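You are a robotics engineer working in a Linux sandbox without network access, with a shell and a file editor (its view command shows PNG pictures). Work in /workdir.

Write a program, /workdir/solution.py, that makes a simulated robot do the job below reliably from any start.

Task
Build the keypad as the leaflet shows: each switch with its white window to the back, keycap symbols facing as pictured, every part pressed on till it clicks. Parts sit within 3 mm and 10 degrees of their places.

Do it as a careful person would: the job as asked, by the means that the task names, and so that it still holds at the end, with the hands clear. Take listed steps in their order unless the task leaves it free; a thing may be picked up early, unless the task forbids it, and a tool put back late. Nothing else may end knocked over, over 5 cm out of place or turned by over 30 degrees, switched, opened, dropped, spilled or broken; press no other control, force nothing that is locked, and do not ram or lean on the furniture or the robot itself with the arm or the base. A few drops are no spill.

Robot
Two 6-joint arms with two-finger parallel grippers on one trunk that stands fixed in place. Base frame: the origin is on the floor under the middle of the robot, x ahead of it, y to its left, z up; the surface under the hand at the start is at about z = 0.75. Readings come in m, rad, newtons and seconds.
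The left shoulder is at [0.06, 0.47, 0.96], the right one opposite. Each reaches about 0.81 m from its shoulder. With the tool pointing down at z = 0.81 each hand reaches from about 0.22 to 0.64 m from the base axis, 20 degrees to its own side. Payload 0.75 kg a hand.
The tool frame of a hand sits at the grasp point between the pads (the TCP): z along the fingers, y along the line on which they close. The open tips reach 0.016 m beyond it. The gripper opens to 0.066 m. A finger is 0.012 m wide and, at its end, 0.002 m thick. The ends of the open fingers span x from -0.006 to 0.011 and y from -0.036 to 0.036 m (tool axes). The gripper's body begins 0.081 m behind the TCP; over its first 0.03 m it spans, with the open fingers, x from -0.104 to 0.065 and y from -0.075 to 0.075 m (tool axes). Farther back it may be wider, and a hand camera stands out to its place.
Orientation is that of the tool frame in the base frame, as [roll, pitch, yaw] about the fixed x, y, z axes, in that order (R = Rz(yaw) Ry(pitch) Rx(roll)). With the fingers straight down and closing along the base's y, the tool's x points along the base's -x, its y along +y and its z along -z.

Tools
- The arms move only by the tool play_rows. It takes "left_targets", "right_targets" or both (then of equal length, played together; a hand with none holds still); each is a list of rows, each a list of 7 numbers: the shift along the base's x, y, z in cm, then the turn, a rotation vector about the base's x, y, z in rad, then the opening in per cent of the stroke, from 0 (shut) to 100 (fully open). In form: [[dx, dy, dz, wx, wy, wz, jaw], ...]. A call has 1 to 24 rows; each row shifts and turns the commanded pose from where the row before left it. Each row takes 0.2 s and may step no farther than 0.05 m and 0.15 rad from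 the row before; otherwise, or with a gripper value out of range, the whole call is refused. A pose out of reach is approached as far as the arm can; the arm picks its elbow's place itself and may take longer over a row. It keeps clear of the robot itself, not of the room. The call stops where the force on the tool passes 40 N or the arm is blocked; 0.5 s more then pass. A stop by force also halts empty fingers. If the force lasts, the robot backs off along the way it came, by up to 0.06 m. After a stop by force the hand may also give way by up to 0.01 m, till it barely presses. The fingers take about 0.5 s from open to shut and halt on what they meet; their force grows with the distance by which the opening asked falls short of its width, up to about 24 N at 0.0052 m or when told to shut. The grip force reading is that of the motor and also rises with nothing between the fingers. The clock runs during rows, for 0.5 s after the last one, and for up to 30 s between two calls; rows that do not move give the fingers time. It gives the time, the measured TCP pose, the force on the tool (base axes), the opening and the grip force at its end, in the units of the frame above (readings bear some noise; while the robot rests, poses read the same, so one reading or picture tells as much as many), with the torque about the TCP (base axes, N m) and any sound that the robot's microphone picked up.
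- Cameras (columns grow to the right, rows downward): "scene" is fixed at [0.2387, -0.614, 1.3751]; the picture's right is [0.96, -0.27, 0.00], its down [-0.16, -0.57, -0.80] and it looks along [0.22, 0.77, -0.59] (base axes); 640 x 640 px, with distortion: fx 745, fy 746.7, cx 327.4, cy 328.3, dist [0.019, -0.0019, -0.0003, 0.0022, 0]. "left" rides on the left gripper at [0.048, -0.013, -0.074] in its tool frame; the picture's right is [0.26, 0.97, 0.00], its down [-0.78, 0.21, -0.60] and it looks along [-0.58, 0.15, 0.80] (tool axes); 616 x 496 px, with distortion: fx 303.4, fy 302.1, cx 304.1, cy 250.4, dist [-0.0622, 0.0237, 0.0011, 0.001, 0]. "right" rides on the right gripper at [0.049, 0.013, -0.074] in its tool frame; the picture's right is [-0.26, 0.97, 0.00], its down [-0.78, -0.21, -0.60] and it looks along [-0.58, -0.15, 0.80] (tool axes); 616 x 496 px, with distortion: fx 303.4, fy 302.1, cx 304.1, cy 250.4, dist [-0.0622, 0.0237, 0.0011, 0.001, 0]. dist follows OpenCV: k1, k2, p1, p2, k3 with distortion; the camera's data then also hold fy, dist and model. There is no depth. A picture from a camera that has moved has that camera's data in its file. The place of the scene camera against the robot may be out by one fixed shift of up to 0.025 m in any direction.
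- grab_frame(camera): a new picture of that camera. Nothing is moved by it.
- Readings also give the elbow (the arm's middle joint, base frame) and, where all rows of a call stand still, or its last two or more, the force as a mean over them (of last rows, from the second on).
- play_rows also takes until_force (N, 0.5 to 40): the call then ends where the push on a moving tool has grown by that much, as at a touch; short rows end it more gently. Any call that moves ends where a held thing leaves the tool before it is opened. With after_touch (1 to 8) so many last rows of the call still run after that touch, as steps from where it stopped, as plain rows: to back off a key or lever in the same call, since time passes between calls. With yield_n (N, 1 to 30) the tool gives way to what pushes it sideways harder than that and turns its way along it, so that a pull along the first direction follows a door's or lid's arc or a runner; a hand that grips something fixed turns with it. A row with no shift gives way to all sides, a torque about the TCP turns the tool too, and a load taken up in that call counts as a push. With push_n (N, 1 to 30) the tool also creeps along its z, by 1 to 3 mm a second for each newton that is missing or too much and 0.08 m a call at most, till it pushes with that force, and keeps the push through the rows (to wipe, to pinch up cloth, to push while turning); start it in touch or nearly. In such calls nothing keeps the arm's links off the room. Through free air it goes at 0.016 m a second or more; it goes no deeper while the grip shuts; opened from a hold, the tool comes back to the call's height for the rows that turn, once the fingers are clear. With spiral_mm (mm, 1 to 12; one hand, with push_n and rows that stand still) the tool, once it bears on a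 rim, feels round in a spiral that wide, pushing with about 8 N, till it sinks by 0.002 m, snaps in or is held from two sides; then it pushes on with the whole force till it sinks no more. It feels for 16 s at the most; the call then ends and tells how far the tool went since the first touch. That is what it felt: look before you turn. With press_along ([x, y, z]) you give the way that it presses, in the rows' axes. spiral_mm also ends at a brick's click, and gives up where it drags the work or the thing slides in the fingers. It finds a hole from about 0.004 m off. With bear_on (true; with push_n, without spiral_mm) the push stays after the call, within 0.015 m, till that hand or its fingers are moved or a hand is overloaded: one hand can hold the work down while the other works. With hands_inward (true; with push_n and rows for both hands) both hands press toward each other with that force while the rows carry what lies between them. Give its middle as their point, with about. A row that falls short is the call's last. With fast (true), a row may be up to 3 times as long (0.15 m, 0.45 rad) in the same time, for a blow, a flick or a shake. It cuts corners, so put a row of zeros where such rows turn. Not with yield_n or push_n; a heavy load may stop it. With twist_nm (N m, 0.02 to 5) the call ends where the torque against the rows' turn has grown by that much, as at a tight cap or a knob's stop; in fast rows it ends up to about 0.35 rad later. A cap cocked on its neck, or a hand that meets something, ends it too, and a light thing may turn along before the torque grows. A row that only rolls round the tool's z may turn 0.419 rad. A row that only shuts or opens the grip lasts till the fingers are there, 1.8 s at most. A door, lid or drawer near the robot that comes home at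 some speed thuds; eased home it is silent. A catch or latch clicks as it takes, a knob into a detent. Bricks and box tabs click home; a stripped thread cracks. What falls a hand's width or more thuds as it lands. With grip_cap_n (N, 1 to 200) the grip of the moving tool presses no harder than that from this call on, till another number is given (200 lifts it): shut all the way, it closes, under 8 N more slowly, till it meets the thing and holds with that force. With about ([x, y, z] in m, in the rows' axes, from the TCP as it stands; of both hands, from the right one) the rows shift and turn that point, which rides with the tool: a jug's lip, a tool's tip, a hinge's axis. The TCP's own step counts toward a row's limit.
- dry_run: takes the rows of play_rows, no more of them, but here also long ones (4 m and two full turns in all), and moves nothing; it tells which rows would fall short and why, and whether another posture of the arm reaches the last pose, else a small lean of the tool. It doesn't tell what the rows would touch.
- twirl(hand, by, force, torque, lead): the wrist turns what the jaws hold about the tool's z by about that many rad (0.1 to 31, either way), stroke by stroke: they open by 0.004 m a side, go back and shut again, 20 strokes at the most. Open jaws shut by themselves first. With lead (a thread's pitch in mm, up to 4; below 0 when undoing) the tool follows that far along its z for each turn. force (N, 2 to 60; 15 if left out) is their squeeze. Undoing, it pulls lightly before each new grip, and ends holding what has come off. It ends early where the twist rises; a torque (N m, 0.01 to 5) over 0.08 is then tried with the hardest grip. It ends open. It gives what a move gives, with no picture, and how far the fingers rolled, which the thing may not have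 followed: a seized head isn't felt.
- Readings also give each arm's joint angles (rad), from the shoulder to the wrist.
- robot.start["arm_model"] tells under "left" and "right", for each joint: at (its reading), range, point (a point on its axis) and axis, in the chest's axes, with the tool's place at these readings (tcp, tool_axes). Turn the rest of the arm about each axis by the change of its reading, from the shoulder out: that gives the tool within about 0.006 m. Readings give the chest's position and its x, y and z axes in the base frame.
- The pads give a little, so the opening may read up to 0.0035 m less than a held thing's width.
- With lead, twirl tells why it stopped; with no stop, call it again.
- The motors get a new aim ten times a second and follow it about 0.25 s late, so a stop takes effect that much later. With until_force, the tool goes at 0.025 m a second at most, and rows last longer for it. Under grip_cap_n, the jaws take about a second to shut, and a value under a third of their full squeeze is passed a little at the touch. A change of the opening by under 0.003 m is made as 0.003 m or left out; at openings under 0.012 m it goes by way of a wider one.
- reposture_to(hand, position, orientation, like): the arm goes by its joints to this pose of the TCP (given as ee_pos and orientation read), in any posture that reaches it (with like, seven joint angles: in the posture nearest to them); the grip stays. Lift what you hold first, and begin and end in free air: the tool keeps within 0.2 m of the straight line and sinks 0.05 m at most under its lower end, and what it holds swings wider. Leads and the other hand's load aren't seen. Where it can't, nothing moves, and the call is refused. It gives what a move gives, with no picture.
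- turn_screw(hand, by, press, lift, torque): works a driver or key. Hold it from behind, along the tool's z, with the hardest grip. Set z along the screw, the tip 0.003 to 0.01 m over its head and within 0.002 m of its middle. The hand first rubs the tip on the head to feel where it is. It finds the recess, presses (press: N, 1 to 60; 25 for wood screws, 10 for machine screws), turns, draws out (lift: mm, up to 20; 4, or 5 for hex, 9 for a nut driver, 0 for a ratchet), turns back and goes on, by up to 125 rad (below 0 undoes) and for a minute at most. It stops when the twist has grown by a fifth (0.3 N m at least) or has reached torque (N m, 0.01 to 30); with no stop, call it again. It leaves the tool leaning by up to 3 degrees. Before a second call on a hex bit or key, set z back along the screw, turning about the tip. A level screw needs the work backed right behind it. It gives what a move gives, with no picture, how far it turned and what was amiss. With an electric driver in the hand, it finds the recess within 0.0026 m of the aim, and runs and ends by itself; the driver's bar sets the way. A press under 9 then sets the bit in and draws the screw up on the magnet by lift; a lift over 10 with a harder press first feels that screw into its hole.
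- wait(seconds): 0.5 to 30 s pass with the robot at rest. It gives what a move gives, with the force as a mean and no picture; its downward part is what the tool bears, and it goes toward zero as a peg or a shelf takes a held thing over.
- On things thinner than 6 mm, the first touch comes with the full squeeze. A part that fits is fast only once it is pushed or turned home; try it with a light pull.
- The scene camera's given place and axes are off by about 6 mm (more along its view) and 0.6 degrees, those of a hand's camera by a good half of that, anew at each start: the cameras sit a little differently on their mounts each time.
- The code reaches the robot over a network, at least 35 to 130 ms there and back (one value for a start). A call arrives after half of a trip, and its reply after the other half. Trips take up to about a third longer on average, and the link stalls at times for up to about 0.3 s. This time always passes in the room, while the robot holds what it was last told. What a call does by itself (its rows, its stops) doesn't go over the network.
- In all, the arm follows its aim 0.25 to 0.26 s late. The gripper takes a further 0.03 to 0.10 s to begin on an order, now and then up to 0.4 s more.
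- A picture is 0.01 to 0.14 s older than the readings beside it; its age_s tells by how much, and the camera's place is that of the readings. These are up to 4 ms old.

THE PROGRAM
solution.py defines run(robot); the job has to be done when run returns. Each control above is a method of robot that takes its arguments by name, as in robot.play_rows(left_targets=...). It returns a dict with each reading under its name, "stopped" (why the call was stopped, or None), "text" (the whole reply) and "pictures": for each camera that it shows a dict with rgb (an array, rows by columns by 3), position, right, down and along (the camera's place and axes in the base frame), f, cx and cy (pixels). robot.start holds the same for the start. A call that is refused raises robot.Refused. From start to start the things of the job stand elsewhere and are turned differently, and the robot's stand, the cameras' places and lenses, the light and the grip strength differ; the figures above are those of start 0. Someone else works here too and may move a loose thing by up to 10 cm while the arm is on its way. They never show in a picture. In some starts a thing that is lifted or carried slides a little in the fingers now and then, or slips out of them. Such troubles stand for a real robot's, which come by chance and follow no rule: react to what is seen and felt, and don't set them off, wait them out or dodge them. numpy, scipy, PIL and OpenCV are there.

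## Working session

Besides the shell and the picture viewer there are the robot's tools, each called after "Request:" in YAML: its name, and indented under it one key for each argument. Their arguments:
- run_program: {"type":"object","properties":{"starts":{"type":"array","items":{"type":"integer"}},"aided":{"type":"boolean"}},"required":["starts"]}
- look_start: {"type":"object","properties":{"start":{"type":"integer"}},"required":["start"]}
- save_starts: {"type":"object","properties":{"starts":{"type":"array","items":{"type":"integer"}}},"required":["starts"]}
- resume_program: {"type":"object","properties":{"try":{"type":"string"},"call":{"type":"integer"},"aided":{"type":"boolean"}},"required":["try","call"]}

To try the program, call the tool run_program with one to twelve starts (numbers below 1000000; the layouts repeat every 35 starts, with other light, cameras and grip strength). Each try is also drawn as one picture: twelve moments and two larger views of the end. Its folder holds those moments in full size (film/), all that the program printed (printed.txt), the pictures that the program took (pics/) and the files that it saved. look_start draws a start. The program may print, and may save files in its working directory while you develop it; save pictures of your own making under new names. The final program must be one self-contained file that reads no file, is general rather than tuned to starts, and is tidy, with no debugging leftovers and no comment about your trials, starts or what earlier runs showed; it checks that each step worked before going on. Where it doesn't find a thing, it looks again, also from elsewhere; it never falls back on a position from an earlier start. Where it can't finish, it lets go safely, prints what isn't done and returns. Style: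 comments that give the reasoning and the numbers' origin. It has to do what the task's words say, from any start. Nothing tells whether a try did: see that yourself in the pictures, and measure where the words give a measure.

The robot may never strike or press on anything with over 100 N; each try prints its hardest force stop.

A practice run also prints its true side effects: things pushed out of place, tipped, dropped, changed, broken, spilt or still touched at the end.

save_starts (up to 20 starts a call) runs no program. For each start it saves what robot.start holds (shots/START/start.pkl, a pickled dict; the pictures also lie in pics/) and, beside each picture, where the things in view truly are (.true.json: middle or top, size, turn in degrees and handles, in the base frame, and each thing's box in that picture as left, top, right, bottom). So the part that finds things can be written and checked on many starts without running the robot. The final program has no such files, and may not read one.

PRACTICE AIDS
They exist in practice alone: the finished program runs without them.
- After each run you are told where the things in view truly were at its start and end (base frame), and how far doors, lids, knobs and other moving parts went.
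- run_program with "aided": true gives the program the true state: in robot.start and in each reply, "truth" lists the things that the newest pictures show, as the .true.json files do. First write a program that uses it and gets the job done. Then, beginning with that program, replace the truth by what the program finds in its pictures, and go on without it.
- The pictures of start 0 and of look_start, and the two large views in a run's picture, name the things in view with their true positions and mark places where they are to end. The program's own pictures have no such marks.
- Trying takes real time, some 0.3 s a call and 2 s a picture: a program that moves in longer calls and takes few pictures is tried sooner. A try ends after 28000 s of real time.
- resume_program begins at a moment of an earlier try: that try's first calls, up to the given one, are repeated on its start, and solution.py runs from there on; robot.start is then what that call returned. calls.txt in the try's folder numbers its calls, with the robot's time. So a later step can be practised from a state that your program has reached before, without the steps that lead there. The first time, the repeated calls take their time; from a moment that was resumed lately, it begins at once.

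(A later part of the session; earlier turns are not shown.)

```bash
cd /workdir && cat src/j_job.py
```

```text
from i_plan import *  #DEV
def note(*words): pass  #DEV
# ----------------------------------------------------------------- the job

# Fingertip places and leans from which the left hand's camera sees all of its side.
SURVEY = [(0.34, 0.27, -12), (0.42, 0.27, 15), (0.40, 0.08, 15), (0.32, 0.07, -10)]
SURVEY_HEIGHT = 0.22
# Scores under which a fit is not believed; true fits reach 1.6 and 0.7.
PART_SCORE, CASE_SCORE = 0.9, 0.4
SETBACKS = (Trouble, Blocked)


class Job:
    """Builds the keypad. One arm, the builder, sets all parts; the case and any part
    that it cannot take squarely are first ferried into its steady reach."""

    def __init__(self, robot):
        self.hands = [Hand(robot, side) for side in ("left", "right")]
        self.parts, self.seated = part_list(), []
        self.case = Part("case", "case", case_shape(), 53.8)
        self.plan = Planner()
        self.plan.case, self.plan.loose = self.case, list(self.parts)
        self.out = list(self.hands)
        self.views, self.surveys = [], 0

    # ---- moving and looking

    def park(self, hand):
        hand.go(*self.plan.way(hand, Pose([0.3, 0.5 * hand.sign, 1.0], pointing(0))))
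        self.out.remove(hand)

    def travel(self, hand, goal, jaw=None):
        """The arms hold each other off, so only one is out over the table at a time."""
        for other in [other for other in self.out if other is not hand]:
            self.park(other)
        self.out = [hand]
        hand.go(*self.plan.way(hand, goal), jaw=jaw)
        if norm(goal.p - hand.pose.p) > 0.03:
            raise Trouble("the arm fell short")

    def look_at(self, place, distance, hand=None):
        hands = [hand] if hand else self.hands
        sight = -0.15 if hand and hand.held else -0.4
        options = [(self.plan.vantage(hand, place, distance, sight), hand) for hand in hands]
        (_, pose), hand = min(options, key=lambda o: o[0][0] + 0.7 * (o[1] not in self.out))
        self.travel(hand, pose, None if hand.held else STROKE)
        view = hand.look(hand.frames)
        if hand.held:
            view.covers.append(silhouette(view, hand.held.shape, view.hand @ hand.held_at))
        self.plan.table.note(Table.plan(view))
        return hand, view

    def survey(self):
        """Look the whole table over with both hands, each time from other places."""
        shift = 0.025 * np.array([np.sin(2 * self.surveys), np.sin(4.5 * self.surveys), 0])
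        self.surveys += 1
        self.views = []
        for hand in sorted(self.hands, key=lambda hand: hand not in self.out):
            views = []
            for x, y, lean in SURVEY:
                # The camera is toed in by 15 degrees.
                self.travel(hand, Pose(shift + [x, y * hand.sign, TABLE + SURVEY_HEIGHT],
                                       pointing(-15 * DEG * hand.sign, lean * DEG)), STROKE)
                views.append(hand.look())
            if not hand.calibrated:
                hand.calibrate(views)
                note("calibrated", hand.side, hand.finger_score, hand.gains * 100, [v.grain for v in views], hand.frames)  #DEV
            self.views += [(hand, view) for view in views]
        self.read_survey()

    def read_survey(self):
        views = [hand.place_view(view) for hand, view in self.views]
        self.plan.table = Table(views)
        for part in self.plan.loose:
            part.leads = leads(views, part, self.plan.table)
            part.pose = Pose(part.leads[0]) if part.leads else None
        self.case.leads = case_leads(views, self.group(), self.plan.table)
        note("survey", self)  #DEV

    def group(self):
        """The case with the parts in it, drawn from the bottom up."""
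        return [(self.case.shape, Pose())] + [(part.shape, part.seat) for part in self.seated]

    def find(self, thing, hand=None):
        """Follow the leads till a close look shows the thing; when they run out, survey
        again. Gives the hand that saw it, and its view."""
        for attempt in range(4):
            for _ in range(5):
                if not thing.leads:
                    break
                place = thing.leads.pop(0)
                seer, view = self.look_at(place, 0.21 if thing is self.case else 0.16, hand)
                pose = self.spot(view, thing, place)
                if pose is not None and norm((pose.p - place)[:2]) > 0.04:
                    thing.leads.insert(0, pose.p)
                elif pose is not None:
                    thing.pose, thing.leads = pose, [pose.p]
                    return seer, view
            if attempt < 3:
                self.survey()
        raise Trouble(f"the {thing.name} is not to be seen")

    def spot(self, view, thing, place):
        """The thing's pose if the view shows it, as far from place as it may be moved."""
        if thing is self.case:
            score, pose = find_case(view, self.group(), place, 0.11)
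            note("spot", thing, score, pose)  #DEV
            return pose if score > CASE_SCORE else None
        others = [other for _, other in sorted(sightings(view, thing, self.plan.table),
                                               key=lambda sighting: -sighting[0])
                  if norm(other - place) < 0.13]
        if all(norm(other - place) > 0.012 for other in others):
            others.append(place)
        score, pose = best(recognise(view, thing, other) for other in others[:3])
        note("spot", thing, score, pose)  #DEV
        return pose if score > PART_SCORE else None

    def track(self, view, thing):
        """Refine the thing's pose from a closer view."""
        if thing is self.case:
            score, pose = follow_case(view, self.group(), thing.pose)
        else:
            score, pose = follow(view, thing)
        note("track", thing, score, pose)  #DEV
        if score < (CASE_SCORE if thing is self.case else PART_SCORE):
            raise Trouble(f"the {thing.name} is no longer there")
        thing.pose, thing.leads = pose, [pose.p]

    # ---- taking and setting down

    def take(self, hand, thing, R, final=False):
        """Close in on the thing with these tool axes, looking twice, and grip it."""
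        jaw = min(thing.width + 0.016, STROKE)
        for first, gap in ((True, 0.04), (False, thing.top + DEPTH[thing.kind] + 0.006)):
            before = thing.pose
            goal = backed(self.plan.hold(thing, R), gap)
            if first:
                self.travel(hand, goal, jaw + 0.012)
            else:
                hand.go(goal, stride=0.01)
            self.track(hand.look(hand.frames), thing)
            if norm(thing.pose.R[:, 2] - before.R[:, 2]) > 0.5:
                raise Trouble(f"the {thing.name} lies otherwise than it seemed")
            if thing.pose.tilt < 10 * DEG and thing.kind != "knob":
                turn = wrap(thing.pose.yaw - before.yaw)
                if final and abs(turn) > 45 * DEG:
                    raise Trouble(f"the {thing.name} faces otherwise than it seemed")
                R = rot_z(wrap(4 * turn) / 4) @ R
        goal = self.plan.hold(thing, R)
        thing.missed.append(R[:, 1])
        if norm(np.cross(goal.p - hand.pose.p, R[:, 2])) > 2.5 * MM:
            hand.go(backed(goal, gap), stride=0.006)
        hand.go(backed(goal, 3 * MM), stride=0.005, jaw=jaw)
        if R[2, 2] < -0.99:
            hand.reach(goal, 1 * MM, 0.6 * MM)
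        else:
            hand.go(goal, stride=0.003)
        at = hand.pose
        hand.grip(0)
        note("gripped", thing, hand.width * 1000, (at.p - goal.p) * 1000)  #DEV
        # Askew, a square part is held by its corners; by its stem, a switch reads 3 mm.
        if not 0.7 * thing.width < hand.width < 1.5 * thing.width:
            raise Trouble(f"the {thing.name} was not gripped")
        hand.held, hand.held_at = thing, hand.pose.inv() @ thing.pose
        hand.held_at.p[1] = 0
        hand.go(hand.pose.moved(0.03 * UP), stride=0.015)
        self.check_grip(hand)
        thing.missed.pop()

    @staticmethod
    def check_grip(hand):
        if hand.width < 0.7 * hand.held.width:
            raise Trouble(f"the {hand.held.name} slipped out")

    def set_down(self, hand, place, R):
        """The arm is soft, so aiming 2 mm under the table lands the thing with 1 or 2 N."""
        thing = hand.held
        lying = Pose(R=R) @ hand.held_at
        goal = Pose(place - lying.p + (lying.p[2] - thing.floor(lying)) * UP, R)
        self.travel(hand, goal.moved(0.035 * UP))
        self.check_grip(hand)
        hand.go(goal.moved(0.008 * UP), stride=0.01)
        hand.go(goal.moved(-0.002 * UP), stride=0.003, free=False)
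        note("set down", thing, (hand.pose.p - goal.p) * 1000, hand.force, (hand.pose @ hand.held_at).tilt / DEG)  #DEV
        self.let_go(hand)
        thing.missed = []

    def let_go(self, hand):
        """Take the load off, open a little and draw the fingers out the way they point."""
        if hand.held:
            hand.held.pose = hand.pose @ hand.held_at
            hand.held.leads = [hand.held.pose.p]
        hand.held = None
        hand.aim = hand.q + SAG
        hand.grip(hand.width + 0.009)
        hand.go(backed(hand.pose, 0.012), hand.pose.moved(0.03 * UP - 0.012 * hand.pose.R[:, 2]),
                stride=0.008)

    def ferry(self, thing, cost, hand, R, place, final):
        note("ferry", thing, cost, hand, R, place, final)  #DEV
        if cost > 50:
            raise Trouble(f"no safe way to move the {thing.name}")
        self.take(hand, thing, R)
        self.set_down(hand, place, final)

    def put_aside(self, hand):
        """Stand what the hand holds on a bare place."""
        thing, spots = hand.held, self.plan.spots(hand.held)
        options = [self.plan.berth(hand, thing, spots, lean) for lean in LEANS]
        options = [(cost + self.plan.tilt_cost(thing, Pose(R=R @ hand.held_at.R).tilt), place, R)
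                   for cost, place, R in options if place is not None]
        if not options:
            raise Trouble("no bare place")
        self.set_down(hand, *min(options, key=lambda option: option[0])[1:])

    def recover(self):
        """After a setback: empty the hand without dropping anything, and lift it clear."""
        for hand in list(self.out):
            for _ in range(3):
                try:
                    hand.play([hand.aim])
                    if hand.held and hand.width > 0.6 * hand.held.width:
                        hand.go(hand.pose.moved(0.02 * UP), stride=0.01)
                        self.put_aside(hand)
                    else:
                        self.let_go(hand)
                    break
                except SETBACKS as setback:
                    print("While recovering:", setback)

    # ---- building

    def prepare(self):
        """Survey, level both hands on the case, and choose the builder."""
        self.survey()
        for hand in sorted(self.hands, key=lambda hand: hand not in self.out):
            _, view = self.find(self.case, hand)
            self.case.pose = hand.level(view, self.case.pose)
            note("level", hand.side, hand.lean / DEG, hand.rise * 1000)  #DEV
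        self.read_survey()
        self.case.leads.insert(0, self.case.pose.p)
        costs = []
        for hand in self.hands:
            self.plan.builder = hand
            costs.append(min(self.plan.bench_cost(hand, self.case.pose),
                             self.plan.ferry(self.hands, self.case)[0] + 1)
                         + sum(hand.span(part.pose.p) > 0.62 for part in self.parts if part.pose) / 2)
        self.plan.builder = self.hands[np.argmin(costs)]
        note("builder", np.array(costs))  #DEV

    def ready_case(self):
        """Have the case lie flat where the builder is steady, as far as there is room."""
        builder = self.plan.builder
        for moves in range(4):
            hand, view = self.find(self.case, builder if builder.span(self.case.pose.p) < 0.6 else None)
            # A tilt that shows on two bare places in turn is the hand's own.
            if moves and self.case.pose.tilt < (4 * DEG if moves == 1 else 12 * DEG):
                self.case.pose = hand.level(view, self.case.pose)
                note("level", hand.side, hand.lean / DEG, hand.rise * 1000)  #DEV
            here = self.plan.bench_cost(builder, self.case.pose) + 20 * (self.case.pose.tilt > 4 * DEG)
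            if here < 1.5:
                return
            move = self.plan.ferry(self.hands, self.case)
            if here < min(move[0] + 1, 15):
                return
            self.ferry(self.case, *move)
        raise Trouble("no good place for the case")

    def gauge(self, part, wide=False):
        """The held part's pose against its seat, both fitted in one picture, so that
        the arm's errors drop out."""
        hand = self.plan.builder
        self.check_grip(hand)
        view = hand.look(hand.frames)
        score, pose = in_hand(view, part, hand.held_at, hand.sign)
        note("in hand", part, score, view, pose)  #DEV
        if score < 0.7 * PART_SCORE:
            raise Trouble(f"the {part.name} has turned in the fingers")
        hand.held_at = view.hand.inv() @ pose
        if part.kind == "switch" and hand.held_at.p[2] < -4.3 * MM:
            raise Trouble(f"the {part.name} has slid up between the fingers")
        view.covers.append(silhouette(view, part.shape, pose))
        self.track(view, self.case)
        offset = self.case.pose.inv() @ pose
        offset.p[:2] -= part.seat.p[:2]
        note("gauge", part, offset, hand.force)  #DEV
        return offset

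    def over_seat(self, part, height):
        seat = self.case.pose @ Pose(np.r_[part.seat.p[:2], height])
        return seat @ self.plan.builder.held_at.inv()

    def line_up(self, part):
        """Bring the held part square over its seat, 5 mm above the rim."""
        hand = self.plan.builder
        for _ in range(4):
            hand.go(self.over_seat(part, part.rim + 5 * MM), stride=0.008)
            offset = self.gauge(part)
            if norm(offset.p[:2]) < 4 * MM and offset.tilt < 2.5 * DEG:
                return

    def feel_in(self, part):
        """Land the part with 2 or 3 N and stir it till it sinks. The arm wanders by a
        millimetre, more than the fit allows, and a harder push would drag the case."""
        hand = self.plan.builder
        rim = self.over_seat(part, part.rim)
        miss = rim.minus(hand.pose)
        hover = hand.q + hand.joint_step(miss[:3], miss[5]) + SAG
        dip = np.eye(6)[1] * (BAND[1] + 3.5 * MM / hand.span(rim.p))
        rest = hover + dip
        hand.play([hover + dip / 2, rest, rest])
        for radius in (3, 4, 5, 4, 0):
            miss = rim.p - hand.pose.p
            note("landed", -self.case.pose.R.T @ miss * 1000, hand.force)  #DEV
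            if miss[2] > part.sink or not radius:
                break
            rest = rest + hand.joint_step([miss[0] / 2, miss[1] / 2, 0])
            sizes = np.interp(range(12), [-1, 1, 8, 11], [0, radius * MM, radius * MM, 0])
            hand.play([rest + hand.joint_step(rot_z(k * np.pi / 3)[:, 0] * size)
                       for k, size in enumerate(sizes)])
        return self.gauge(part)

    def press(self):
        """Press down, harder step by step, till something clicks; parts take 13 to 19 N."""
        hand = self.plan.builder
        rest, last = hand.aim.copy(), 0
        for force in (14, 19, 24, 29):
            if hand.clicked():
                break
            hand.play([rest + hand.load(f) for f in np.linspace(last, force, 4)])
            note("press", force, hand.force, hand.pose.p * 1000, hand.sounds)  #DEV
            last = force
        hand.play([rest + hand.load(last / 2), rest])
        return hand.clicked()

    def press_home(self, part):
        """Press on a part that stands loose in its seat, with the shut fingertips."""
        hand = self.plan.builder
        top = self.case.pose(part.seat.p + (part.top + 1 * MM) * UP)
        R = min((pointing(self.case.pose.yaw + turn) for turn in (0, np.pi)),
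                key=lambda R: norm(rotvec(R @ hand.pose.R.T)))
        self.travel(hand, Pose(top + 0.015 * UP, R), 0)
        hand.reach(Pose(top + 3 * MM * UP, R), 0.8 * MM, 1.5 * MM)
        hand.nudge(Pose(top - 3 * MM * UP, R), stride=0.003, free=False)
        clicked = self.press()
        hand.go(hand.pose.moved(0.03 * UP), stride=0.01)
        return clicked

    def insert(self, part):
        """Set the held part into its seat; True once it has clicked."""
        hand = self.plan.builder
        if part.kind == "knob":
            # Any turn of the knob will do, so the wrist takes the easier one.
            R = min((pointing(self.case.pose.yaw + turn) for turn in (0, np.pi)),
                    key=lambda R: abs(hand.joints(Pose(self.case.pose.p, R))[5]))
            hand.held_at.R = R.T @ rot_z(self.case.pose.yaw)
        self.travel(hand, self.over_seat(part, part.rim + 0.04))
        self.gauge(part)
        hand.sounds = []
        for _ in range(4):
            self.line_up(part)
            offset = self.feel_in(part)
            if part.kind == "switch":
                # The fingertips meet the case 1.5 mm before a switch is home.
                if offset.p[2] < part.rim - 1 * MM:
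                    self.let_go(hand)
                    return hand.clicked() or self.press_home(part)
            elif norm(offset.p[:2]) < 1.5 * MM and self.press():
                self.let_go(hand)
                return True
            hand.nudge(self.over_seat(part, part.rim + 8 * MM), stride=0.004)
        raise Trouble(f"the {part.name} does not go in")

    def install(self, part):
        self.ready_case()
        for _ in range(5):
            self.find(part)
            R = self.plan.final_grasp(part)
            if R is not None:
                self.take(self.plan.builder, part, R, final=True)
                if not self.insert(part):
                    raise Trouble(f"the {part.name} did not click")
                return
            self.ferry(part, *self.plan.ferry(self.hands, part))
        raise Trouble(f"the {part.name} does not come to hand")

    def build(self):
        self.prepare()
        for part in self.parts:
            for attempt in range(6):
                try:
                    self.install(part)
                    break
                except SETBACKS as setback:
                    print("Setback:", setback)
                    note("SETBACK", setback)  #DEV
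                    self.recover()
            else:
                return
            self.seated.append(part)
            self.plan.loose.remove(part)
            note("SEATED", part)  #DEV

    def finish(self):
        for hand in list(self.out):
            self.park(hand)
        missing = [part.name for part in self.parts if part not in self.seated]
        print("Not done: " + ", ".join(missing) if missing else "The keypad is built.")


def run(robot):
    job = Job(robot)
    try:
        job.build()
    except SETBACKS as setback:
        print("Stopped:", setback)
        job.recover()
    job.finish()
```

```bash
cd /workdir && cat src/a_geometry.py src/b_arm.py src/g_robot.py
```

```text
import copy
import itertools

import cv2
import numpy as np
from scipy.spatial.transform import Rotation

MM = 0.001
DEG = np.pi / 180
TABLE = 0.75
UP = np.array([0.0, 0.0, 1.0])


# ---------------------------------------------------------------- geometry

def rot(vector):
    return cv2.Rodrigues(np.asarray(vector, float))[0]


def rot_x(angle):
    return rot([angle, 0, 0])


def rot_y(angle):
    return rot([0, angle, 0])


def rot_z(angle):
    return rot([0, 0, angle])


def rotvec(matrix):
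    return Rotation.from_matrix(matrix).as_rotvec()


def norm(vector):
    return float(np.linalg.norm(vector))


def wrap(angle):
    return (angle + np.pi) % (2 * np.pi) - np.pi


def swing(a, b):
    """The shortest turn, as a rotation vector, from unit vector a to b."""
    axis = np.cross(a, b)
    return axis * np.arctan2(norm(axis), a @ b) / max(norm(axis), 1e-12)


class Pose:
    """A rigid frame; a @ b chains frames, a(points) carries points."""

    def __init__(self, p=(0, 0, 0), R=np.eye(3)):
        self.p = np.array(p, float)
        self.R = np.array(R, float)

    def __matmul__(self, other):
        return Pose(self(other.p), self.R @ other.R)

    def __call__(self, points):
        return np.asarray(points) @ self.R.T + self.p

    def inv(self):
        return Pose(-self.R.T @ self.p, self.R.T)

    def moved(self, shift, turn=(0, 0, 0)):
        """Shifted, and turned about its own origin, in the parent's axes."""
        return Pose(self.p + shift, rot(turn) @ self.R)

    def minus(self, other):
        """The shift and turn for which other.moved() gives this frame."""
        return np.r_[self.p - other.p, rotvec(self.R @ other.R.T)]

    @property
    def yaw(self):
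        return np.arctan2(self.R[1, 0] - self.R[0, 1], self.R[0, 0] + self.R[1, 1])

    @property
    def tilt(self):
        return np.arccos(np.clip(self.R[2, 2], -1, 1))


DOWN = np.diag([-1.0, 1.0, -1.0])


def pointing(yaw, lean=0.0, roll=0.0):
    """Tool axes with the camera looking toward yaw and the fingers leant that way."""
    return rot_z(yaw) @ rot_y(-lean) @ rot_x(roll) @ DOWN


from a_geometry import *  #DEV
# -------------------------------------------------------------------- arms

# Link lengths, from robot.start["arm_model"] turned back to zero readings.
UPPER_ARM = np.array([0.05955, 0.0, 0.3])
FOREARM = 0.3
WRIST_TO_TCP = 0.1998
STROKE = 0.066
# A joint rests short of its aim by its sag, and by a band of friction on the
# side it came from (rad, measured with slow sweeps of each joint).
SAG = np.array([0, -20, -8, 0, 2, 0]) * 1e-3
BAND = np.array([3.5, 9, 4.5, 1, 1.5, 2]) * 1e-3
# Stiffness of shoulder and elbow (N m/rad): motor torque against aim error.
SHOULDER_STIFFNESS, ELBOW_STIFFNESS = 140.0, 370.0


class Blocked(Exception):
    """A move cannot be made, or met something on its way."""


class Arm:
    """One arm, steered joint by joint so that sag and friction can be allowed for."""

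    def __init__(self, robot, side):
        self.robot, self.side = robot, side
        self.sign = 1 if side == "left" else -1
        self.shoulder = np.array([0.06, 0.47 * self.sign, 0.96])
        self.jaw = 100.0
        self.sounds = []
        self.take(robot.start)
        self.aim = self.q + SAG

    def forward(self, q):
        upper = rot_z(-self.sign * q[0]) @ rot_y(q[1])
        fore = upper @ rot_y(q[2])
        R = fore @ rot_z(-self.sign * q[3]) @ rot_y(q[4]) @ rot_z(-self.sign * q[5])
        return Pose(self.shoulder + upper @ UPPER_ARM + fore[:, 2] * FOREARM
                    + R[:, 2] * WRIST_TO_TCP, R)

    def joints(self, pose):
        """Elbow-up solution; a pose out of reach gives a straight arm."""
        wrist = pose.p - WRIST_TO_TCP * pose.R[:, 2] - self.shoulder
        heading = np.arctan2(wrist[1], wrist[0])
        upper, crank = norm(UPPER_ARM), np.arctan2(UPPER_ARM[0], UPPER_ARM[2])
        bend = np.arccos(np.clip((wrist @ wrist - upper ** 2 - FOREARM ** 2)
                                 / (2 * upper * FOREARM), -1, 1))
        rise = (np.arctan2(norm(wrist[:2]), wrist[2])
                - np.arctan2(FOREARM * np.sin(bend), upper + FOREARM * np.cos(bend)))
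        M = (rot_z(heading) @ rot_y(rise + bend)).T @ pose.R
        return np.array([-self.sign * heading, rise - crank, bend + crank,
                         -self.sign * np.arctan2(M[1, 2], M[0, 2]),
                         np.arccos(np.clip(M[2, 2], -1, 1)),
                         -self.sign * np.arctan2(M[2, 1], -M[2, 0])])

    @staticmethod
    def slack(q):
        """How far (rad) the posture is from a straight elbow or wrist, or a joint's end."""
        return min(q[2] - 0.38, 2.6 - q[2], q[4] - 0.2, 2.15 - q[4], 3.0 - abs(q[5]),
                   1.9 - abs(q[3]), 1.2 - q[1], 2.0 - abs(q[0]))

    def take(self, reply):
        turn = Rotation.from_euler("xyz", reply[self.side + "_orientation"])
        self.read = Pose(reply[self.side + "_ee_pos"], turn.as_matrix())
        self.q = self.joints(self.read)
        self.width = reply[self.side + "_grip_width"]
        self.force = np.array(reply[self.side + "_force"])
        self.reply = reply

    def play(self, aims, jaws=None, **how):
        """Send joint aims, one a row; longer steps are split to fit the row limits."""
        rows, last = [], self.forward(self.aim)
        for i, aim in enumerate(aims):
            pose = self.forward(aim)
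            step = pose.minus(last)
            count = int(max(norm(step[:3]) / 0.048, norm(step[3:]) / 0.148)) + 1
            self.jaw = self.jaw if jaws is None else jaws[i]
            row = np.r_[step[:3] * 100 / count, step[3:] / count, self.jaw]
            rows += [row.tolist()] * count
            last = pose
        self.aim = np.array(aims[-1])
        for first in range(0, len(rows), 24):
            reply = self.robot.play_rows(**{self.side + "_targets": rows[first:first + 24]}, **how)
            self.take(reply)
            if hasattr(self, "trace"): self.trace(rows, reply)  #DEV
            self.sounds += [line for line in reply["text"].splitlines() if line.startswith("heard")]
            if reply["stopped"]:
                self.aim = self.q + SAG
                raise Blocked(reply["stopped"])

    def route(self, start, goal, stride):
        """Postures from start to goal: an arc about the shoulder, with the wrist
        rolled the way round that keeps it inside its range."""
        def coordinates(q):
            pose = self.forward(q)
            arm = pose.p - self.shoulder
            lean = swing(-UP, pose.R[:, 2])
            yaw = Pose(R=rot(-lean) @ pose.R @ DOWN).yaw
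            near = self.sign * (q[5] + q[3] * np.cos(q[4]) - q[0])
            return np.r_[np.arctan2(arm[1], arm[0]), norm(arm[:2]), arm[2], lean,
                         near + wrap(yaw - near)]

        a, b = coordinates(start), coordinates(goal)
        length = norm([(b[0] - a[0]) * max(a[1], b[1]), b[1] - a[1], b[2] - a[2]])
        count = int(max(length / stride, norm(b[3:] - a[3:]) / 0.135)) + 1
        path = []
        for t in np.arange(1, count + 1) / count:
            c = a + t * (b - a)
            place = self.shoulder + [c[1] * np.cos(c[0]), c[1] * np.sin(c[0]), c[2]]
            path.append(self.joints(Pose(place, rot(c[3:6]) @ rot_z(c[6]) @ DOWN)))
        return path

    def move(self, *poses, stride=0.03, jaw=None, free=True, **how):
        """Go through poses as the motors read them. A free move also corrects the
        aim by what was missed; one that may end in contact must not."""
        aims, here = [], self.q
        for pose in poses:
            goal = self.joints(pose)
            if self.slack(goal) < -0.06:
                raise Blocked("out of reach")
            path = self.route(here, goal, stride)
            for i, q in enumerate(path):
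                ahead = q - (path[i - 3] if i >= 3 else here)
                aims.append(q + SAG + BAND * np.clip(ahead / 0.002, -1, 1))
            here = goal
        if jaw is not None:
            self.jaw = min(100.0, 100 * jaw / STROKE)
        # After a long step the arm needs one more row to come to rest.
        self.play(aims + aims[-1:] * (stride > 0.02), **how)
        if free:
            # Aims scatter by about 2.5 mrad, so half of a small miss is chance.
            miss = np.clip(self.q - here, -0.02, 0.02)
            self.aim += miss - np.clip(miss / 2, -0.0025, 0.0025)

    def clicked(self):
        return any("snap" in sound or "click" in sound for sound in self.sounds)

    def grip(self, opening):
        self.jaw = min(100.0, 100 * opening / STROKE)
        self.play([self.aim] * 2)

    def load(self, newtons):
        """The change of aim that presses straight down; shifting the aim down
        instead would tip the stiff wrist and drag the work sideways."""
        arm = norm((self.read.p - self.shoulder)[:2])
        elbow = (rot_y(self.q[1]) @ UPPER_ARM)[0]
        return newtons * np.array([0, arm / SHOULDER_STIFFNESS,
                                   (arm - elbow) / ELBOW_STIFFNESS, 0, 0, 0])


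from f_parts import *  #DEV
from b_arm import *  #DEV
# ---------------------------------------------------- an arm with its camera


class Hand(Arm):
    """An arm that is told where its fingertips should truly be.

    The hand leans up to 7 degrees from its reading. That lean stays nearly the
    same when seen from the shoulder, so it is learnt once and turned with the arm."""

    def __init__(self, robot, side):
        super().__init__(robot, side)
        self.lean, self.rise = np.zeros(3), 0.0
        self.camera_in_tool = self.read.inv() @ View(robot.start["pictures"][side]).pose
        self.camera = TIPS_IN_TOOL.inv() @ self.camera_in_tool
        self.gains, self.frames = np.ones(3), 1
        self.calibrated = False
        self.held, self.held_at = None, None

    def heading(self, place):
        return rot_z(np.arctan2(*(place - self.shoulder)[1::-1]))

    def span(self, place):
        return np.linalg.norm((place - self.shoulder)[..., :2], axis=-1)

    def truly(self, read):
        return read.moved(self.rise * UP, self.heading(read.p) @ self.lean) @ TIPS_IN_TOOL

    def as_read(self, pose):
        tool = pose @ TIPS_IN_TOOL.inv()
        return tool.moved(-self.rise * UP, -self.heading(tool.p) @ self.lean)

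    @property
    def pose(self):
        return self.truly(self.read)

    def room(self, pose):
        return self.slack(self.joints(self.as_read(pose)))

    def way(self, poses):
        """The postures by which go() passes through poses."""
        stops = [self.q] + [self.joints(self.as_read(pose)) for pose in poses]
        return [q for a, b in zip(stops, stops[1:]) for q in self.route(a, b, 0.03)]

    def go(self, *poses, **how):
        self.move(*[self.as_read(pose) for pose in poses], **how)

    def joint_step(self, shift, yaw=0.0):
        """The change of posture for a move of a few millimetres. The waist and elbow
        stick and then jump, so they rest; the wrist aims the tips, at 0.3 degrees a mm."""
        joints, rows = [1, 3, 4, 5], [0, 1, 2, 5]
        here = self.truly(self.forward(self.q))
        J = np.array([self.truly(self.forward(self.q + 1e-4 * np.eye(6)[j])).minus(here)
                      for j in joints]).T / 1e-4
        step = np.zeros(6)
        step[joints] = np.linalg.solve(J[rows], np.r_[shift, yaw])
        return step

    def nudge(self, pose, **how):
        miss = pose.minus(self.pose)
        self.move(self.forward(self.q + self.joint_step(miss[:3], miss[5])), **how)

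    def reach(self, pose, within=0.6 * MM, height=1.0 * MM):
        """Repeat short moves till the fingertips are near their place. They come
        from above, since the shoulder jumps by millimetres when it turns back."""
        for _ in range(6):
            miss = pose.minus(self.pose)
            if norm(miss[:2]) > 5 * MM or norm(miss[3:5]) > 2.5 * DEG:
                self.go(pose.moved(min(max(-miss[2], 0), 3 * MM) * UP), stride=0.006)
            elif abs(miss[2]) > height:
                self.nudge(pose.moved(0.5 * height * UP), stride=0.004)
            elif norm(miss[:2]) > within or abs(miss[5]) > 1.5 * DEG:
                self.nudge(pose.moved(-miss[2] * UP), stride=0.004)
            else:
                break

    def place_view(self, view):
        view.hand = self.truly(view.read)
        view.pose = view.hand @ self.camera
        view.covers = finger_covers(view, view.hand, view.width)
        return view

    def look(self, frames=1):
        """A picture; the mean of several frames has less grain."""
        replies = [self.robot.grab_frame(camera=self.side) for _ in range(frames)]
        pictures = [reply["pictures"][self.side] for reply in replies]
        rgb = np.mean([picture["rgb"] for picture in pictures], 0) * self.gains
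        view = View(dict(pictures[-1], rgb=rgb))
        view.read, view.width = view.pose @ self.camera_in_tool.inv(), self.width
        self.read, self.q = view.read, self.joints(view.read)
        self.place_view(view)
        if hasattr(self, "saw"): self.saw(self, view, pictures[-1], replies[-1].get("truth"))  #DEV
        return view

    def calibrate(self, views):
        """Learn the camera's mount, colour cast and grain from views of the table. In
        the mean of pictures from several places only the fingers stay sharp."""
        blend = copy.copy(views[0])
        blend.image = np.mean([view.image for view in views], 0)
        hand, score = find_fingers(blend, blend.hand, blend.width)
        self.finger_score = score  #DEV
        self.camera = hand.inv() @ blend.pose
        spots = np.array(list(itertools.product(np.arange(0.28, 0.5, 0.01),
                                                np.arange(-0.1, 0.25, 0.01), [TABLE])))
        wood = np.vstack([view.sample(view.project(spots)[None])[0][view.shows(spots)]
                          for view in map(self.place_view, views)]) + 1
        self.gains = WOOD_RGB / np.median(wood / wood.mean(1, keepdims=True), 0) / WOOD_RGB.mean()
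        for view in views:
            view.image *= self.gains
        self.frames = int(np.clip(np.median([view.grain for view in views]) / 0.55, 1, 3))
        self.calibrated = True

    def level(self, view, case):
        """Learn the lean and height error from the case, which lies level on the table."""
        before = view.pose.inv() @ case
        self.lean = self.lean + self.heading(view.read.p).T @ swing(case.R[:, 2], UP)
        self.rise += TABLE + CASE_HEIGHT - (self.place_view(view).pose @ before).p[2]
        return self.place_view(view).pose @ before
```

```bash
cd /workdir && cat src/i_plan.py src/f_parts.py
```

```text
from g_robot import *  #DEV
from h_table import *  #DEV
# ---------------------------------------------------------------- planning

# Corners of the hand behind its fingers (mm): the fingers' rail, the housing on one
# side, the camera on the other, and the wrist.
HULL = MM * np.vstack([ring(70, 150, -90), ring(70, 150, -127), ring(70, 75, -90),
                       ring(50, 56, -97, x=-81), ring(50, 56, -150, x=-81),
                       ring(28, 66, -90, x=49), ring(70, 70, -216)])
# The trunk's clearance from the base axis; the hands stop 0.22 from it, less their body.
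TRUNK = 0.15
# Between these distances from its shoulder an arm holds a position to a millimetre.
STEADY = (0.38, 0.51)
# Leans at which the hand's body still clears a bare table.
LEANS = np.array([-35, -27, -15, 0, 15, 27, 35, 42, 50]) * DEG
# How far beyond a thing's origin the fingertips go. On a switch they take the flange:
# higher up it squirts out, lower down they meet the case before it is in.
DEPTH = {"switch": 2.3 * MM, "cap": 1.5 * MM, "knob": 2.5 * MM, "case": 13 * MM}


class Trouble(Exception):
    """A step did not come out as it should."""


def upright(pose):
    return Pose(pose.p, rot_z(pose.yaw))


def lifted(pose, height):
    return pose.moved(max(TABLE + height - pose.p[2], 0) * UP)


def backed(pose, distance):
    return pose.moved(-distance * pose.R[:, 2])


class Planner:
    """Chooses poses and ways for the hands. Costs are in units of one small risk."""

    def __init__(self):
        self.table = self.case = self.builder = None
        self.loose = []

    def case_height(self, points):
        """The height over the table, at these points, of the case with all on it."""
        if self.case.pose is None:
            return np.zeros(len(points))
        x, y, _ = np.abs(self.case.pose.inv()(points)).T
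        return np.select([(x < 0.052) & (y < 0.014), (x < 0.063) & (y < 0.03)], [0.042, 0.024])

    def risk(self, hand, pose, slack=None):
        """The cost of a pose: for the body in things, and joints near their ends."""
        slack = hand.room(pose) if slack is None else slack
        points = pose(HULL)
        height = 0.026
        if self.table is not None:
            height = np.maximum(self.table.at(self.table.height, points), self.case_height(points))
        sunk = (TABLE + height - points[:, 2]).max()
        trunk = TRUNK - np.hypot(points[:, 0], points[:, 1]).min()
        return (max(sunk, 0) / 0.005 + max(trunk, 0) / 0.005 + 5 * max(0.12 - slack, 0)
                + 100 * (slack < 0))

    def way(self, hand, goal):
        """Poses that lead to goal: up, across and down, drawn back from the leaflet
        and stood upright where the straight way would brush something."""
        def clear_of_all(pose):
            place = np.r_[min(pose.p[0], 0.36), pose.p[1], max(pose.p[2], TABLE + 0.14)]
            place[:2] += (hand.shoulder - place)[:2] * max(1 - 0.46 / hand.span(place), 0)
            return Pose(place, rot(swing(pose.R[:, 2], -UP)) @ pose.R)

        def cost(way):
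            postures = hand.way(way)
            return 0.01 * len(postures) + max(
                self.risk(hand, hand.truly(hand.forward(q)), hand.slack(q) + 0.04) for q in postures)

        height = 0.065 if norm(goal.minus(hand.pose)[:2]) > 0.02 else 0.0
        first, last = lifted(hand.pose, height), lifted(goal, height)
        detours = [[], [clear_of_all(first)], [clear_of_all(last)],
                   [clear_of_all(first), clear_of_all(last)]]
        return min(([first, *detour, last, goal] for detour in detours), key=cost)

    def vantage(self, hand, place, distance, sight=-0.4):
        """The cost and pose for looking at place from about that distance. sight is
        the line's slope in the hand: -0.4 runs between the fingertips."""
        options = []
        for yaw, lean, extra in itertools.product(np.arange(-180, 180, 20) * DEG,
                                                  np.array([-12, 0, 15, 30]) * DEG,
                                                  (0, 0.05, 0.1, 0.2)):
            R = pointing(yaw, lean)
            ray = R @ [sight, 0.1 * hand.sign, 0.92]
            pose = Pose(place - ray / norm(ray) * (distance + extra) - R @ hand.camera.p, R)
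            options.append((self.risk(hand, pose) + 25 * extra + 2 * lean ** 2
                            + 0.1 * norm(pose.minus(hand.pose)[3:]), pose))
        return min(options, key=lambda option: option[0])

    @staticmethod
    def hold(thing, R):
        """The fingertips' pose on the thing; their lower corner stays off its floor."""
        place = thing.pose.p + DEPTH[thing.kind] * R[:, 2]
        place[2] = max(place[2], thing.floor(thing.pose) + 1.5 * MM + 5 * MM * abs(R[2, 0]))
        return Pose(place, R)

    def grasp_risk(self, hand, thing, pose):
        """Also counts the fingers on a neighbour, and lines on which a grasp has failed."""
        section = [finger_section(side, thing.width + 10 * MM, back)
                   for side in (1, -1) for back in (0, 15)]
        points = pose(np.vstack(section) * MM)
        crowded = sum(np.linalg.norm(points - other.pose.p, axis=1).min() < 0.014
                      for other in self.loose if other is not thing and other.pose is not None)
        if thing is not self.case:
            crowded += np.any(TABLE + self.case_height(points) > points[:, 2] + 3 * MM)
        failed = sum(abs(line @ pose.R[:, 1]) ** 8 for line in thing.missed)
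        return self.risk(hand, pose) + 3 * crowded + 2.5 * failed

    def final_grasp(self, part):
        """Tool axes with which the builder can take the part straight to its seat, or
        None. The fingers close from front to back, where the neighbours leave room."""
        hand = self.builder
        if part.pose.tilt > 10 * DEG or hand.span(part.pose.p) > STEADY[1] + 0.035:
            return None
        turns = np.arange(0, 360, 30 if part.kind == "knob" else 180) * DEG
        options = [pointing(part.pose.yaw + turn) for turn in turns]
        costs = [self.grasp_risk(hand, part, self.hold(part, R)) for R in options]
        rolls = [abs(hand.joints(Pose(part.pose.p, R))[5]) for R in options]
        choice = np.argmin(np.array(costs) + 0.1 * np.array(rolls))
        return options[choice] if costs[choice] < 3 else None

    def bench_cost(self, hand, case):
        """What speaks against hand building on the case there, with either grasp."""
        seats = case(np.array([[KEY_X[0] * MM, 0, 0], [SHAFT_X * MM, 0, 0]]))
        span = hand.span(seats)
        return (max(self.risk(hand, Pose(seat, pointing(case.yaw + turn)))
                    for seat in seats for turn in (0, np.pi))
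                + max(span.max() - STEADY[1], STEADY[0] - span.min(), 0) / 0.015)

    def spots(self, thing):
        """Bare places for the thing in the builder's steady reach, as (cost, pose)."""
        table, hand = self.table, self.builder
        points = table.points[::5, ::5][table.room[::5, ::5] > 0.02]
        span = hand.span(points)
        cost = (np.maximum(span - STEADY[1] + 0.01, STEADY[0] - span).clip(0) / 0.02
                + (points[:, 0] - table.leaflet + 0.14).clip(0) / 0.01
                + (0.245 - np.hypot(points[:, 0], points[:, 1])).clip(0) / 0.01)
        if thing is self.case:
            outline = np.vstack([ring(120, 54, 0), ring(60, 54, 0), ring(0, 74, 0), ring(120, 0, 0),
                                 ring(60, 0, 0), ring(0, 30, 0)]) * MM
            yaws = np.arange(0, 180, 15) * DEG
            room = np.array([table.at(table.room, points[:, None] + outline @ rot_z(yaw).T).min(1)
                             for yaw in yaws])
            cost = cost + (0.025 - room).clip(0) / 0.01 + 50 * (room < 0.008)
        else:
            yaws = [0.0]
            gap = np.linalg.norm((points - self.case.pose.p)[:, :2], axis=1)
            cost = (cost + (0.045 - table.at(table.room, points)).clip(0) / 0.008
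                    + (0.11 - gap).clip(0) / 0.01)[None]
        chosen = []
        for k, i in zip(*np.unravel_index(np.argsort(cost, axis=None)[:4000], cost.shape)):
            if len(chosen) < 24 and cost[k, i] < 50 and all(
                    norm(points[i] - pose.p) + 0.04 * abs(np.sin(yaws[k] - pose.yaw)) > 0.03
                    for _, pose in chosen):
                chosen.append((cost[k, i], Pose(points[i], rot_z(yaws[k]))))
        if thing is self.case:
            chosen = [(cost + self.bench_cost(hand, pose.moved(CASE_HEIGHT * UP)), pose)
                      for cost, pose in chosen]
        return chosen

    def berth(self, hand, thing, spots, lean):
        """The cost, place and tool axes for setting the thing down with that lean."""
        options = [(np.inf, None, None)]
        for cost, spot in sorted(spots, key=lambda option: option[0]):
            if cost < min(option[0] for option in options):
                turns = np.arange(0, 360, 180 if thing is self.case else 30) * DEG
                for R in (pointing(spot.yaw + turn, lean) for turn in turns):
                    pose = Pose(spot.p + 0.006 * UP, R)
                    options.append((cost + self.risk(hand, pose)
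                                    + 0.05 * abs(hand.joints(pose)[5]), spot.p, R))
        return min(options, key=lambda option: option[0])

    @staticmethod
    def tilt_cost(thing, tilt):
        """A cap or knob that is set down askew falls upright; a switch is top-heavy. Of
        a thing that lies on its head, one turn can only bring it on to its side."""
        allowed = {"case": 3, "switch": 12, "cap": 35, "knob": 30}[thing.kind] * DEG
        return min((tilt / allowed) ** 2, 4 + 4 * tilt)

    def ferry(self, hands, thing):
        """The cheapest way to take the thing to a bare place and stand it upright, as
        (cost, hand, tool axes for taking it, place, tool axes there)."""
        spots, pose = self.spots(thing), thing.pose
        faces = pose.R[:, 1:2] if thing is self.case else pose.R[:, :2]
        square = [np.arctan2(face[1], face[0]) + k * np.pi / 2 for face in faces.T for k in (1, -1)]
        askew = [0] if thing is self.case else [0, -15, 15, -30, 30, 45]
        options = []
        for hand in hands:
            berths = {lean: self.berth(hand, thing, spots, lean) for lean in LEANS}
            for yaw, off, lean in itertools.product(square, np.array(askew) * DEG, LEANS):
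                R = pointing(yaw + off, lean)
                if thing.kind == "knob":
                    skew = np.arcsin(abs(pose.R[:, 2] @ R[:, 1]))
                else:
                    skew = np.arccos(min(np.abs(R[:, 1] @ faces).max(), 1))
                cost = (self.grasp_risk(hand, thing, self.hold(thing, R)) + (skew / 0.35) ** 2
                        + lean ** 2 + 0.3 * (hand is not self.builder))
                for berth_cost, place, final in berths.values():
                    if place is not None:
                        tilt = Pose(R=final @ R.T @ pose.R).tilt
                        options.append((cost + berth_cost + self.tilt_cost(thing, tilt),
                                        hand, R, place, final))
        return min(options, key=lambda option: option[0], default=(np.inf,) * 5)
from e_hand import *  #DEV
# ------------------------------------------------------------------- parts

# The bare table top, once each camera's colour cast is taken out (see tints).
WOOD_HUE = 52
WOOD_RGB = np.array([101.3, 78.3, 60.4])


class Part:
    """A thing to be handled. width is what the jaws read on it; the seat is its
    place in the case's frame, and rim the height at which it first meets the case."""

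    def __init__(self, name, kind, shape, width, seat=(0, 0, 0), rim=0.0, hue=None, pale=None):
        self.name, self.kind, self.shape = name, kind, shape
        self.width, self.seat, self.rim = width * MM, Pose(np.array(seat) * MM), rim * MM
        self.hue, self.pale = hue, pale
        self.top = shape.points[:, 2].max()
        self.sink = {"switch": 0.6, "cap": 0.9, "knob": 1.5, "case": 0}[kind] * MM
        self.pose = None
        self.leads = []
        self.missed = []

    def floor(self, pose):
        return pose(self.shape.points)[:, 2].min()


def part_list():
    """The parts in the leaflet's order. hue (degrees) and pale (the weakest tint
    that is still this colour) are in the terms of tints; racks reach a tint of 0.24."""
    switch = switch_shape()
    back = cap_shape([arrow(-4.8, 0, 3.5), arrow(0.2, 4.95, 3.5)], DARK)
    play = cap_shape([arrow(4.7, -3.5, 4.7)], WHITE)
    record = cap_shape([disc(6.7, 4.6, y=1.65, sides=16), ring(8.6, 2, 4.6, y=-3.9)], WHITE)
    return [Part("blue switch", "switch", switch, 14.4, (KEY_X[0], 0, 0.8), 5.6, 253, 0.07),
            Part("orange switch", "switch", switch, 14.4, (KEY_X[1], 0, 0.8), 5.6, 50, 0.27),
            Part("purple switch", "switch", switch, 14.4, (KEY_X[2], 0, 0.8), 5.6, 305, 0.09),
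            Part("yellow cap", "cap", back, 17, (KEY_X[0], 0, 12), 14.7, 76, 0.22),
            Part("green cap", "cap", play, 17, (KEY_X[1], 0, 12), 14.7, 152, 0.12),
            Part("red cap", "cap", record, 17, (KEY_X[2], 0, 12), 14.7, 29, 0.22),
            Part("knob", "knob", knob_shape(), 21, (SHAFT_X, 0, 10), 20.3)]


def tints(image):
    """Hue (degrees), strength of tint and brightness of each pixel. The offsets
    calm the grain in dark places and take out the room's warm light."""
    r, g, b = np.moveaxis(np.maximum(image, 0), -1, 0)
    total = r + g + b + 24
    x, y = (r - g) / total - 0.01, (r + g - 2 * b) / total / np.sqrt(3) - 0.03
    return np.degrees(np.arctan2(y, x)), np.hypot(x, y), total / 3 - 8


def ramp(value, middle, width):
    return np.clip(0.5 + (value - middle) / width, 0, 1)


def hue_gap(hue, other):
    return np.abs((hue - other + 180) % 360 - 180)


def wooden(image):
    """0 to 1 for each pixel: how much it has the colour of the table or the racks."""
    hue, tint, _ = tints(image)
    return ramp(tint, 0.06, 0.03) * ramp(-tint, -0.28, 0.04) * ramp(-hue_gap(hue, WOOD_HUE), -22, 8)


def colourless(hue, tint):
    warmth = tint * np.cos((hue - WOOD_HUE) * DEG)
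    return ramp(-warmth, -0.04, 0.05) * ramp(-tint, -0.13, 0.04)


def colouring(part, image):
    """0 to 1 for each pixel: how much it has the part's colour."""
    hue, tint, _ = tints(image)
    if part.hue is None:
        return colourless(hue, tint)
    # Red, orange and yellow lie only some 23 degrees apart.
    limit = 12 if part.hue < 100 else 26
    return ramp(tint, part.pale, 0.08) * ramp(-hue_gap(hue, part.hue), -limit, 0.6 * limit)


def central_blob(mask, scale):
    """The mask's pieces round its middle, without specks and streaks; scale is in pixels a metre."""
    solid = cv2.GaussianBlur(mask.astype(np.float32), (0, 0), 0.8 * MM * scale) > 0.6
    count, labels, stats, centres = cv2.connectedComponentsWithStats(solid.astype(np.uint8))
    if count == 1:
        return solid
    gaps = np.linalg.norm(centres - len(mask) / 2, axis=1) / scale
    main = 1 + np.argmax((stats[:, cv2.CC_STAT_AREA] * np.exp(-(gaps / 0.012) ** 2))[1:])
    own = np.linalg.norm(centres - centres[main], axis=1) / scale < 0.011
    own[0] = False
    return cv2.GaussianBlur(own[labels].astype(np.float32), (0, 0), 1.2 * MM * scale) > 0.04


class Patch:
    """The pixels round a part, each with its vote for and against every look."""

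    def __init__(self, view, part, place, covers=None):
        self.view, self.part = view, part
        self.covers = view.covers if covers is None else covers
        self.scale = view.focal[0] / max((place - view.pose.p) @ view.pose.R[:, 2], 0.05)
        half = int(20 * MM * self.scale)
        self.origin = view.project(place).astype(int) - half
        self.size = np.array([2 * half + 1] * 2)
        pixels = self.origin + np.stack(np.meshgrid(*[np.arange(2 * half + 1)] * 2), -1)
        image = view.sample(pixels)
        calm = cv2.GaussianBlur(image, (0, 0), 0.3 * MM * self.scale + 0.02 * view.grain)
        free = view.inside(pixels, 0).astype(np.uint8)
        for cover in self.covers:
            paint(free, cover - self.origin, 0)
        hue, tint, bright = tints(calm)
        self.body = colouring(part, calm) * free
        self.body *= central_blob(self.body, self.scale)
        self.area = max(self.body.sum(), 1e-6)
        self.centre = (self.body[..., None] * pixels).sum((0, 1)) / self.area
        sure = self.body > 0.5
        self.shows = sure.sum() > 30 * (MM * self.scale) ** 2
        lit = np.percentile(bright[sure], 75) + 1 if self.shows else 99
        white = ramp(bright / lit, 1.1, 0.4) * ramp(-tint, -0.16, 0.08)
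        # Black plastic may glare, but stays without colour.
        dark = np.maximum(ramp(-bright / lit, -0.6, 0.3), colourless(hue, tint)) * (1 - self.body)
        shade = ramp(-bright / np.percentile(bright, 75), -0.65, 0.3)
        self.votes = np.zeros((len(TRUST),) + free.shape, np.float32)
        self.votes[BODY] = self.votes[TINTED] = (2 * self.body - 1) * free
        self.votes[WHITE] = (white - 1 + (1 - self.body) * (0.5 + 0.5 * white)) * free
        self.votes[DARK] = (0.9 * dark - 0.4 - 0.6 * self.body) * free
        self.votes[RIBBED] = (0.7 * np.maximum(shade, self.body) - 0.35 + 0.4 * self.body) * free

    def looks(self, pose):
        labels, looks, _ = draw(self.view, [(self.part.shape, pose)], self.origin, self.size)
        return looks[labels]

    def agreement(self, looks):
        """About 1 where the drawn looks account for all of the colour seen."""
        return float(np.take_along_axis(self.votes, looks[None], 0).sum() / max(self.area, 20))

    def centred(self, R, z):
        """The part with these axes and its middle at that height, laid over the colour."""
        pose = Pose(self.view.on_level(self.centre, z), R)
        looks = self.looks(pose)
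        moments = cv2.moments(((looks == BODY) | (looks == TINTED)).astype(np.uint8))
        drawn = np.array([moments["m10"], moments["m01"]]) / max(moments["m00"], 1)
        shift = np.round(self.centre - self.origin - drawn).astype(int)
        pose.p = self.view.on_level(self.view.project(pose.p) + shift, z)
        return self.agreement(np.roll(looks, shift[::-1], (0, 1))), pose

    def refine(self, start, spread, axes=np.eye(3), prior=None):
        """A score, about 1.6 for a true fit, and the pose laid on the edges."""
        pose, edges = fit(self.view, [(self.part.shape, Pose())], start, spread, prior,
                          (max(3, 1.4 * MM * self.scale), 2.2, 1.5, 1, 0.8), self.covers, axes)
        return self.agreement(self.looks(pose)) + edges, pose

    def search(self, attitudes, z, count, looseness):
        ranked = sorted((self.centred(R, z) for R in attitudes), key=lambda c: -c[0])
        starts = []
        for _, pose in ranked:
            if len(starts) < count and all(norm(pose.minus(s)[3:]) > 25 * DEG for s in starts):
                starts.append(pose)
        return best(self.refine(start, [6 * MM] * 3 + [looseness, looseness, 20 * DEG])
                    for start in starts)


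def best(results):
    return max(results, key=lambda result: result[0], default=(0.0, None))


def attitudes(part, tilts):
    """Axes for every way the part may lie with one of these tilts, some 20 degrees apart."""
    for tilt in np.array(tilts) * DEG:
        count = max(1, int(round(16 * np.sin(tilt))))
        for way in np.arange(count) * 2 * np.pi / count:
            lean = rot(tilt * np.array([np.cos(way), np.sin(way), 0]))
            for spin in np.arange(0, 1 if part.kind == "knob" else 360, 15) * DEG:
                yield lean @ rot_z(spin)


def recognise(view, part, place):
    """The score and pose of the part, if its colour shows near place. Most parts
    stand upright, so another attitude has to fit clearly better."""
    patch = Patch(view, part, place)
    for _ in range(2):
        if not patch.shows:
            return 0.0, None
        patch = Patch(view, part, view.on_level(patch.centre, place[2]))
    score, pose = patch.search(attitudes(part, [0]), place[2], 4, 1.5 * DEG)
    tilts = [25, 45, 90] if part.kind == "knob" else [25, 45, 80, 100, 135, 180]
    other, lying = patch.search(attitudes(part, tilts), place[2], 6, 10 * DEG)
    recognise.last = (score, pose, other, lying, patch)  #DEV
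    return (other, lying) if other > score + 0.08 and lying.tilt > 12 * DEG else (score, pose)


def follow(view, part):
    """The score and pose of a part near its last pose, with each side tried as its back."""
    last = part.pose
    patch = Patch(view, part, last.p)
    if not patch.shows:
        return 0.0, None
    patch = Patch(view, part, view.on_level(patch.centre, last.p[2]))
    level = last.tilt < 10 * DEG
    R = rot_z(last.yaw) if level else last.R
    spins = [0] if part.kind == "knob" else np.arange(4) * np.pi / 2
    return patch.search([R @ rot_z(spin) for spin in spins], last.p[2], 4, (1.5 if level else 8) * DEG)


def in_hand(view, part, last, sign):
    """The score and pose of a held part. The pads fix it across; along them it may
    have slid or pitched. Only the finger on the camera's side hides any of it."""
    near = [view.covers[1 if sign > 0 else 0]]
    patch = Patch(view, part, view.hand(last.p), near)
    square = pointing(np.round(Pose(R=DOWN @ last.R).yaw / np.pi) * np.pi).T
    pitch = rotvec(last.R @ square.T)[1]

    def lying(x, z, pitch):
        return view.hand @ Pose([x, 0, z], rot_y(pitch) @ square)

    spread = [2 * MM, 0.4 * MM, 1.0 * MM, 1.5 * DEG, 2.5 * DEG, 1.2 * DEG]
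    result = patch.refine(lying(last.p[0], last.p[2], 0.7 * pitch), spread, view.hand.R)
    if result[0] < 1.45:
        starts = [lying(last.p[0] + x * MM, last.p[2] + z * MM, pitch * DEG) for x, z, pitch
                  in itertools.product((-4, -2, 0, 2, 4), (-2, 0, 2), (-24, -12, 0, 12, 24))]
        starts.sort(key=lambda pose: -patch.agreement(patch.looks(pose)))
        other = best(patch.refine(start, spread, view.hand.R) for start in starts[:4])
        if other[0] > result[0] + 0.1:
            return other
    return result
```

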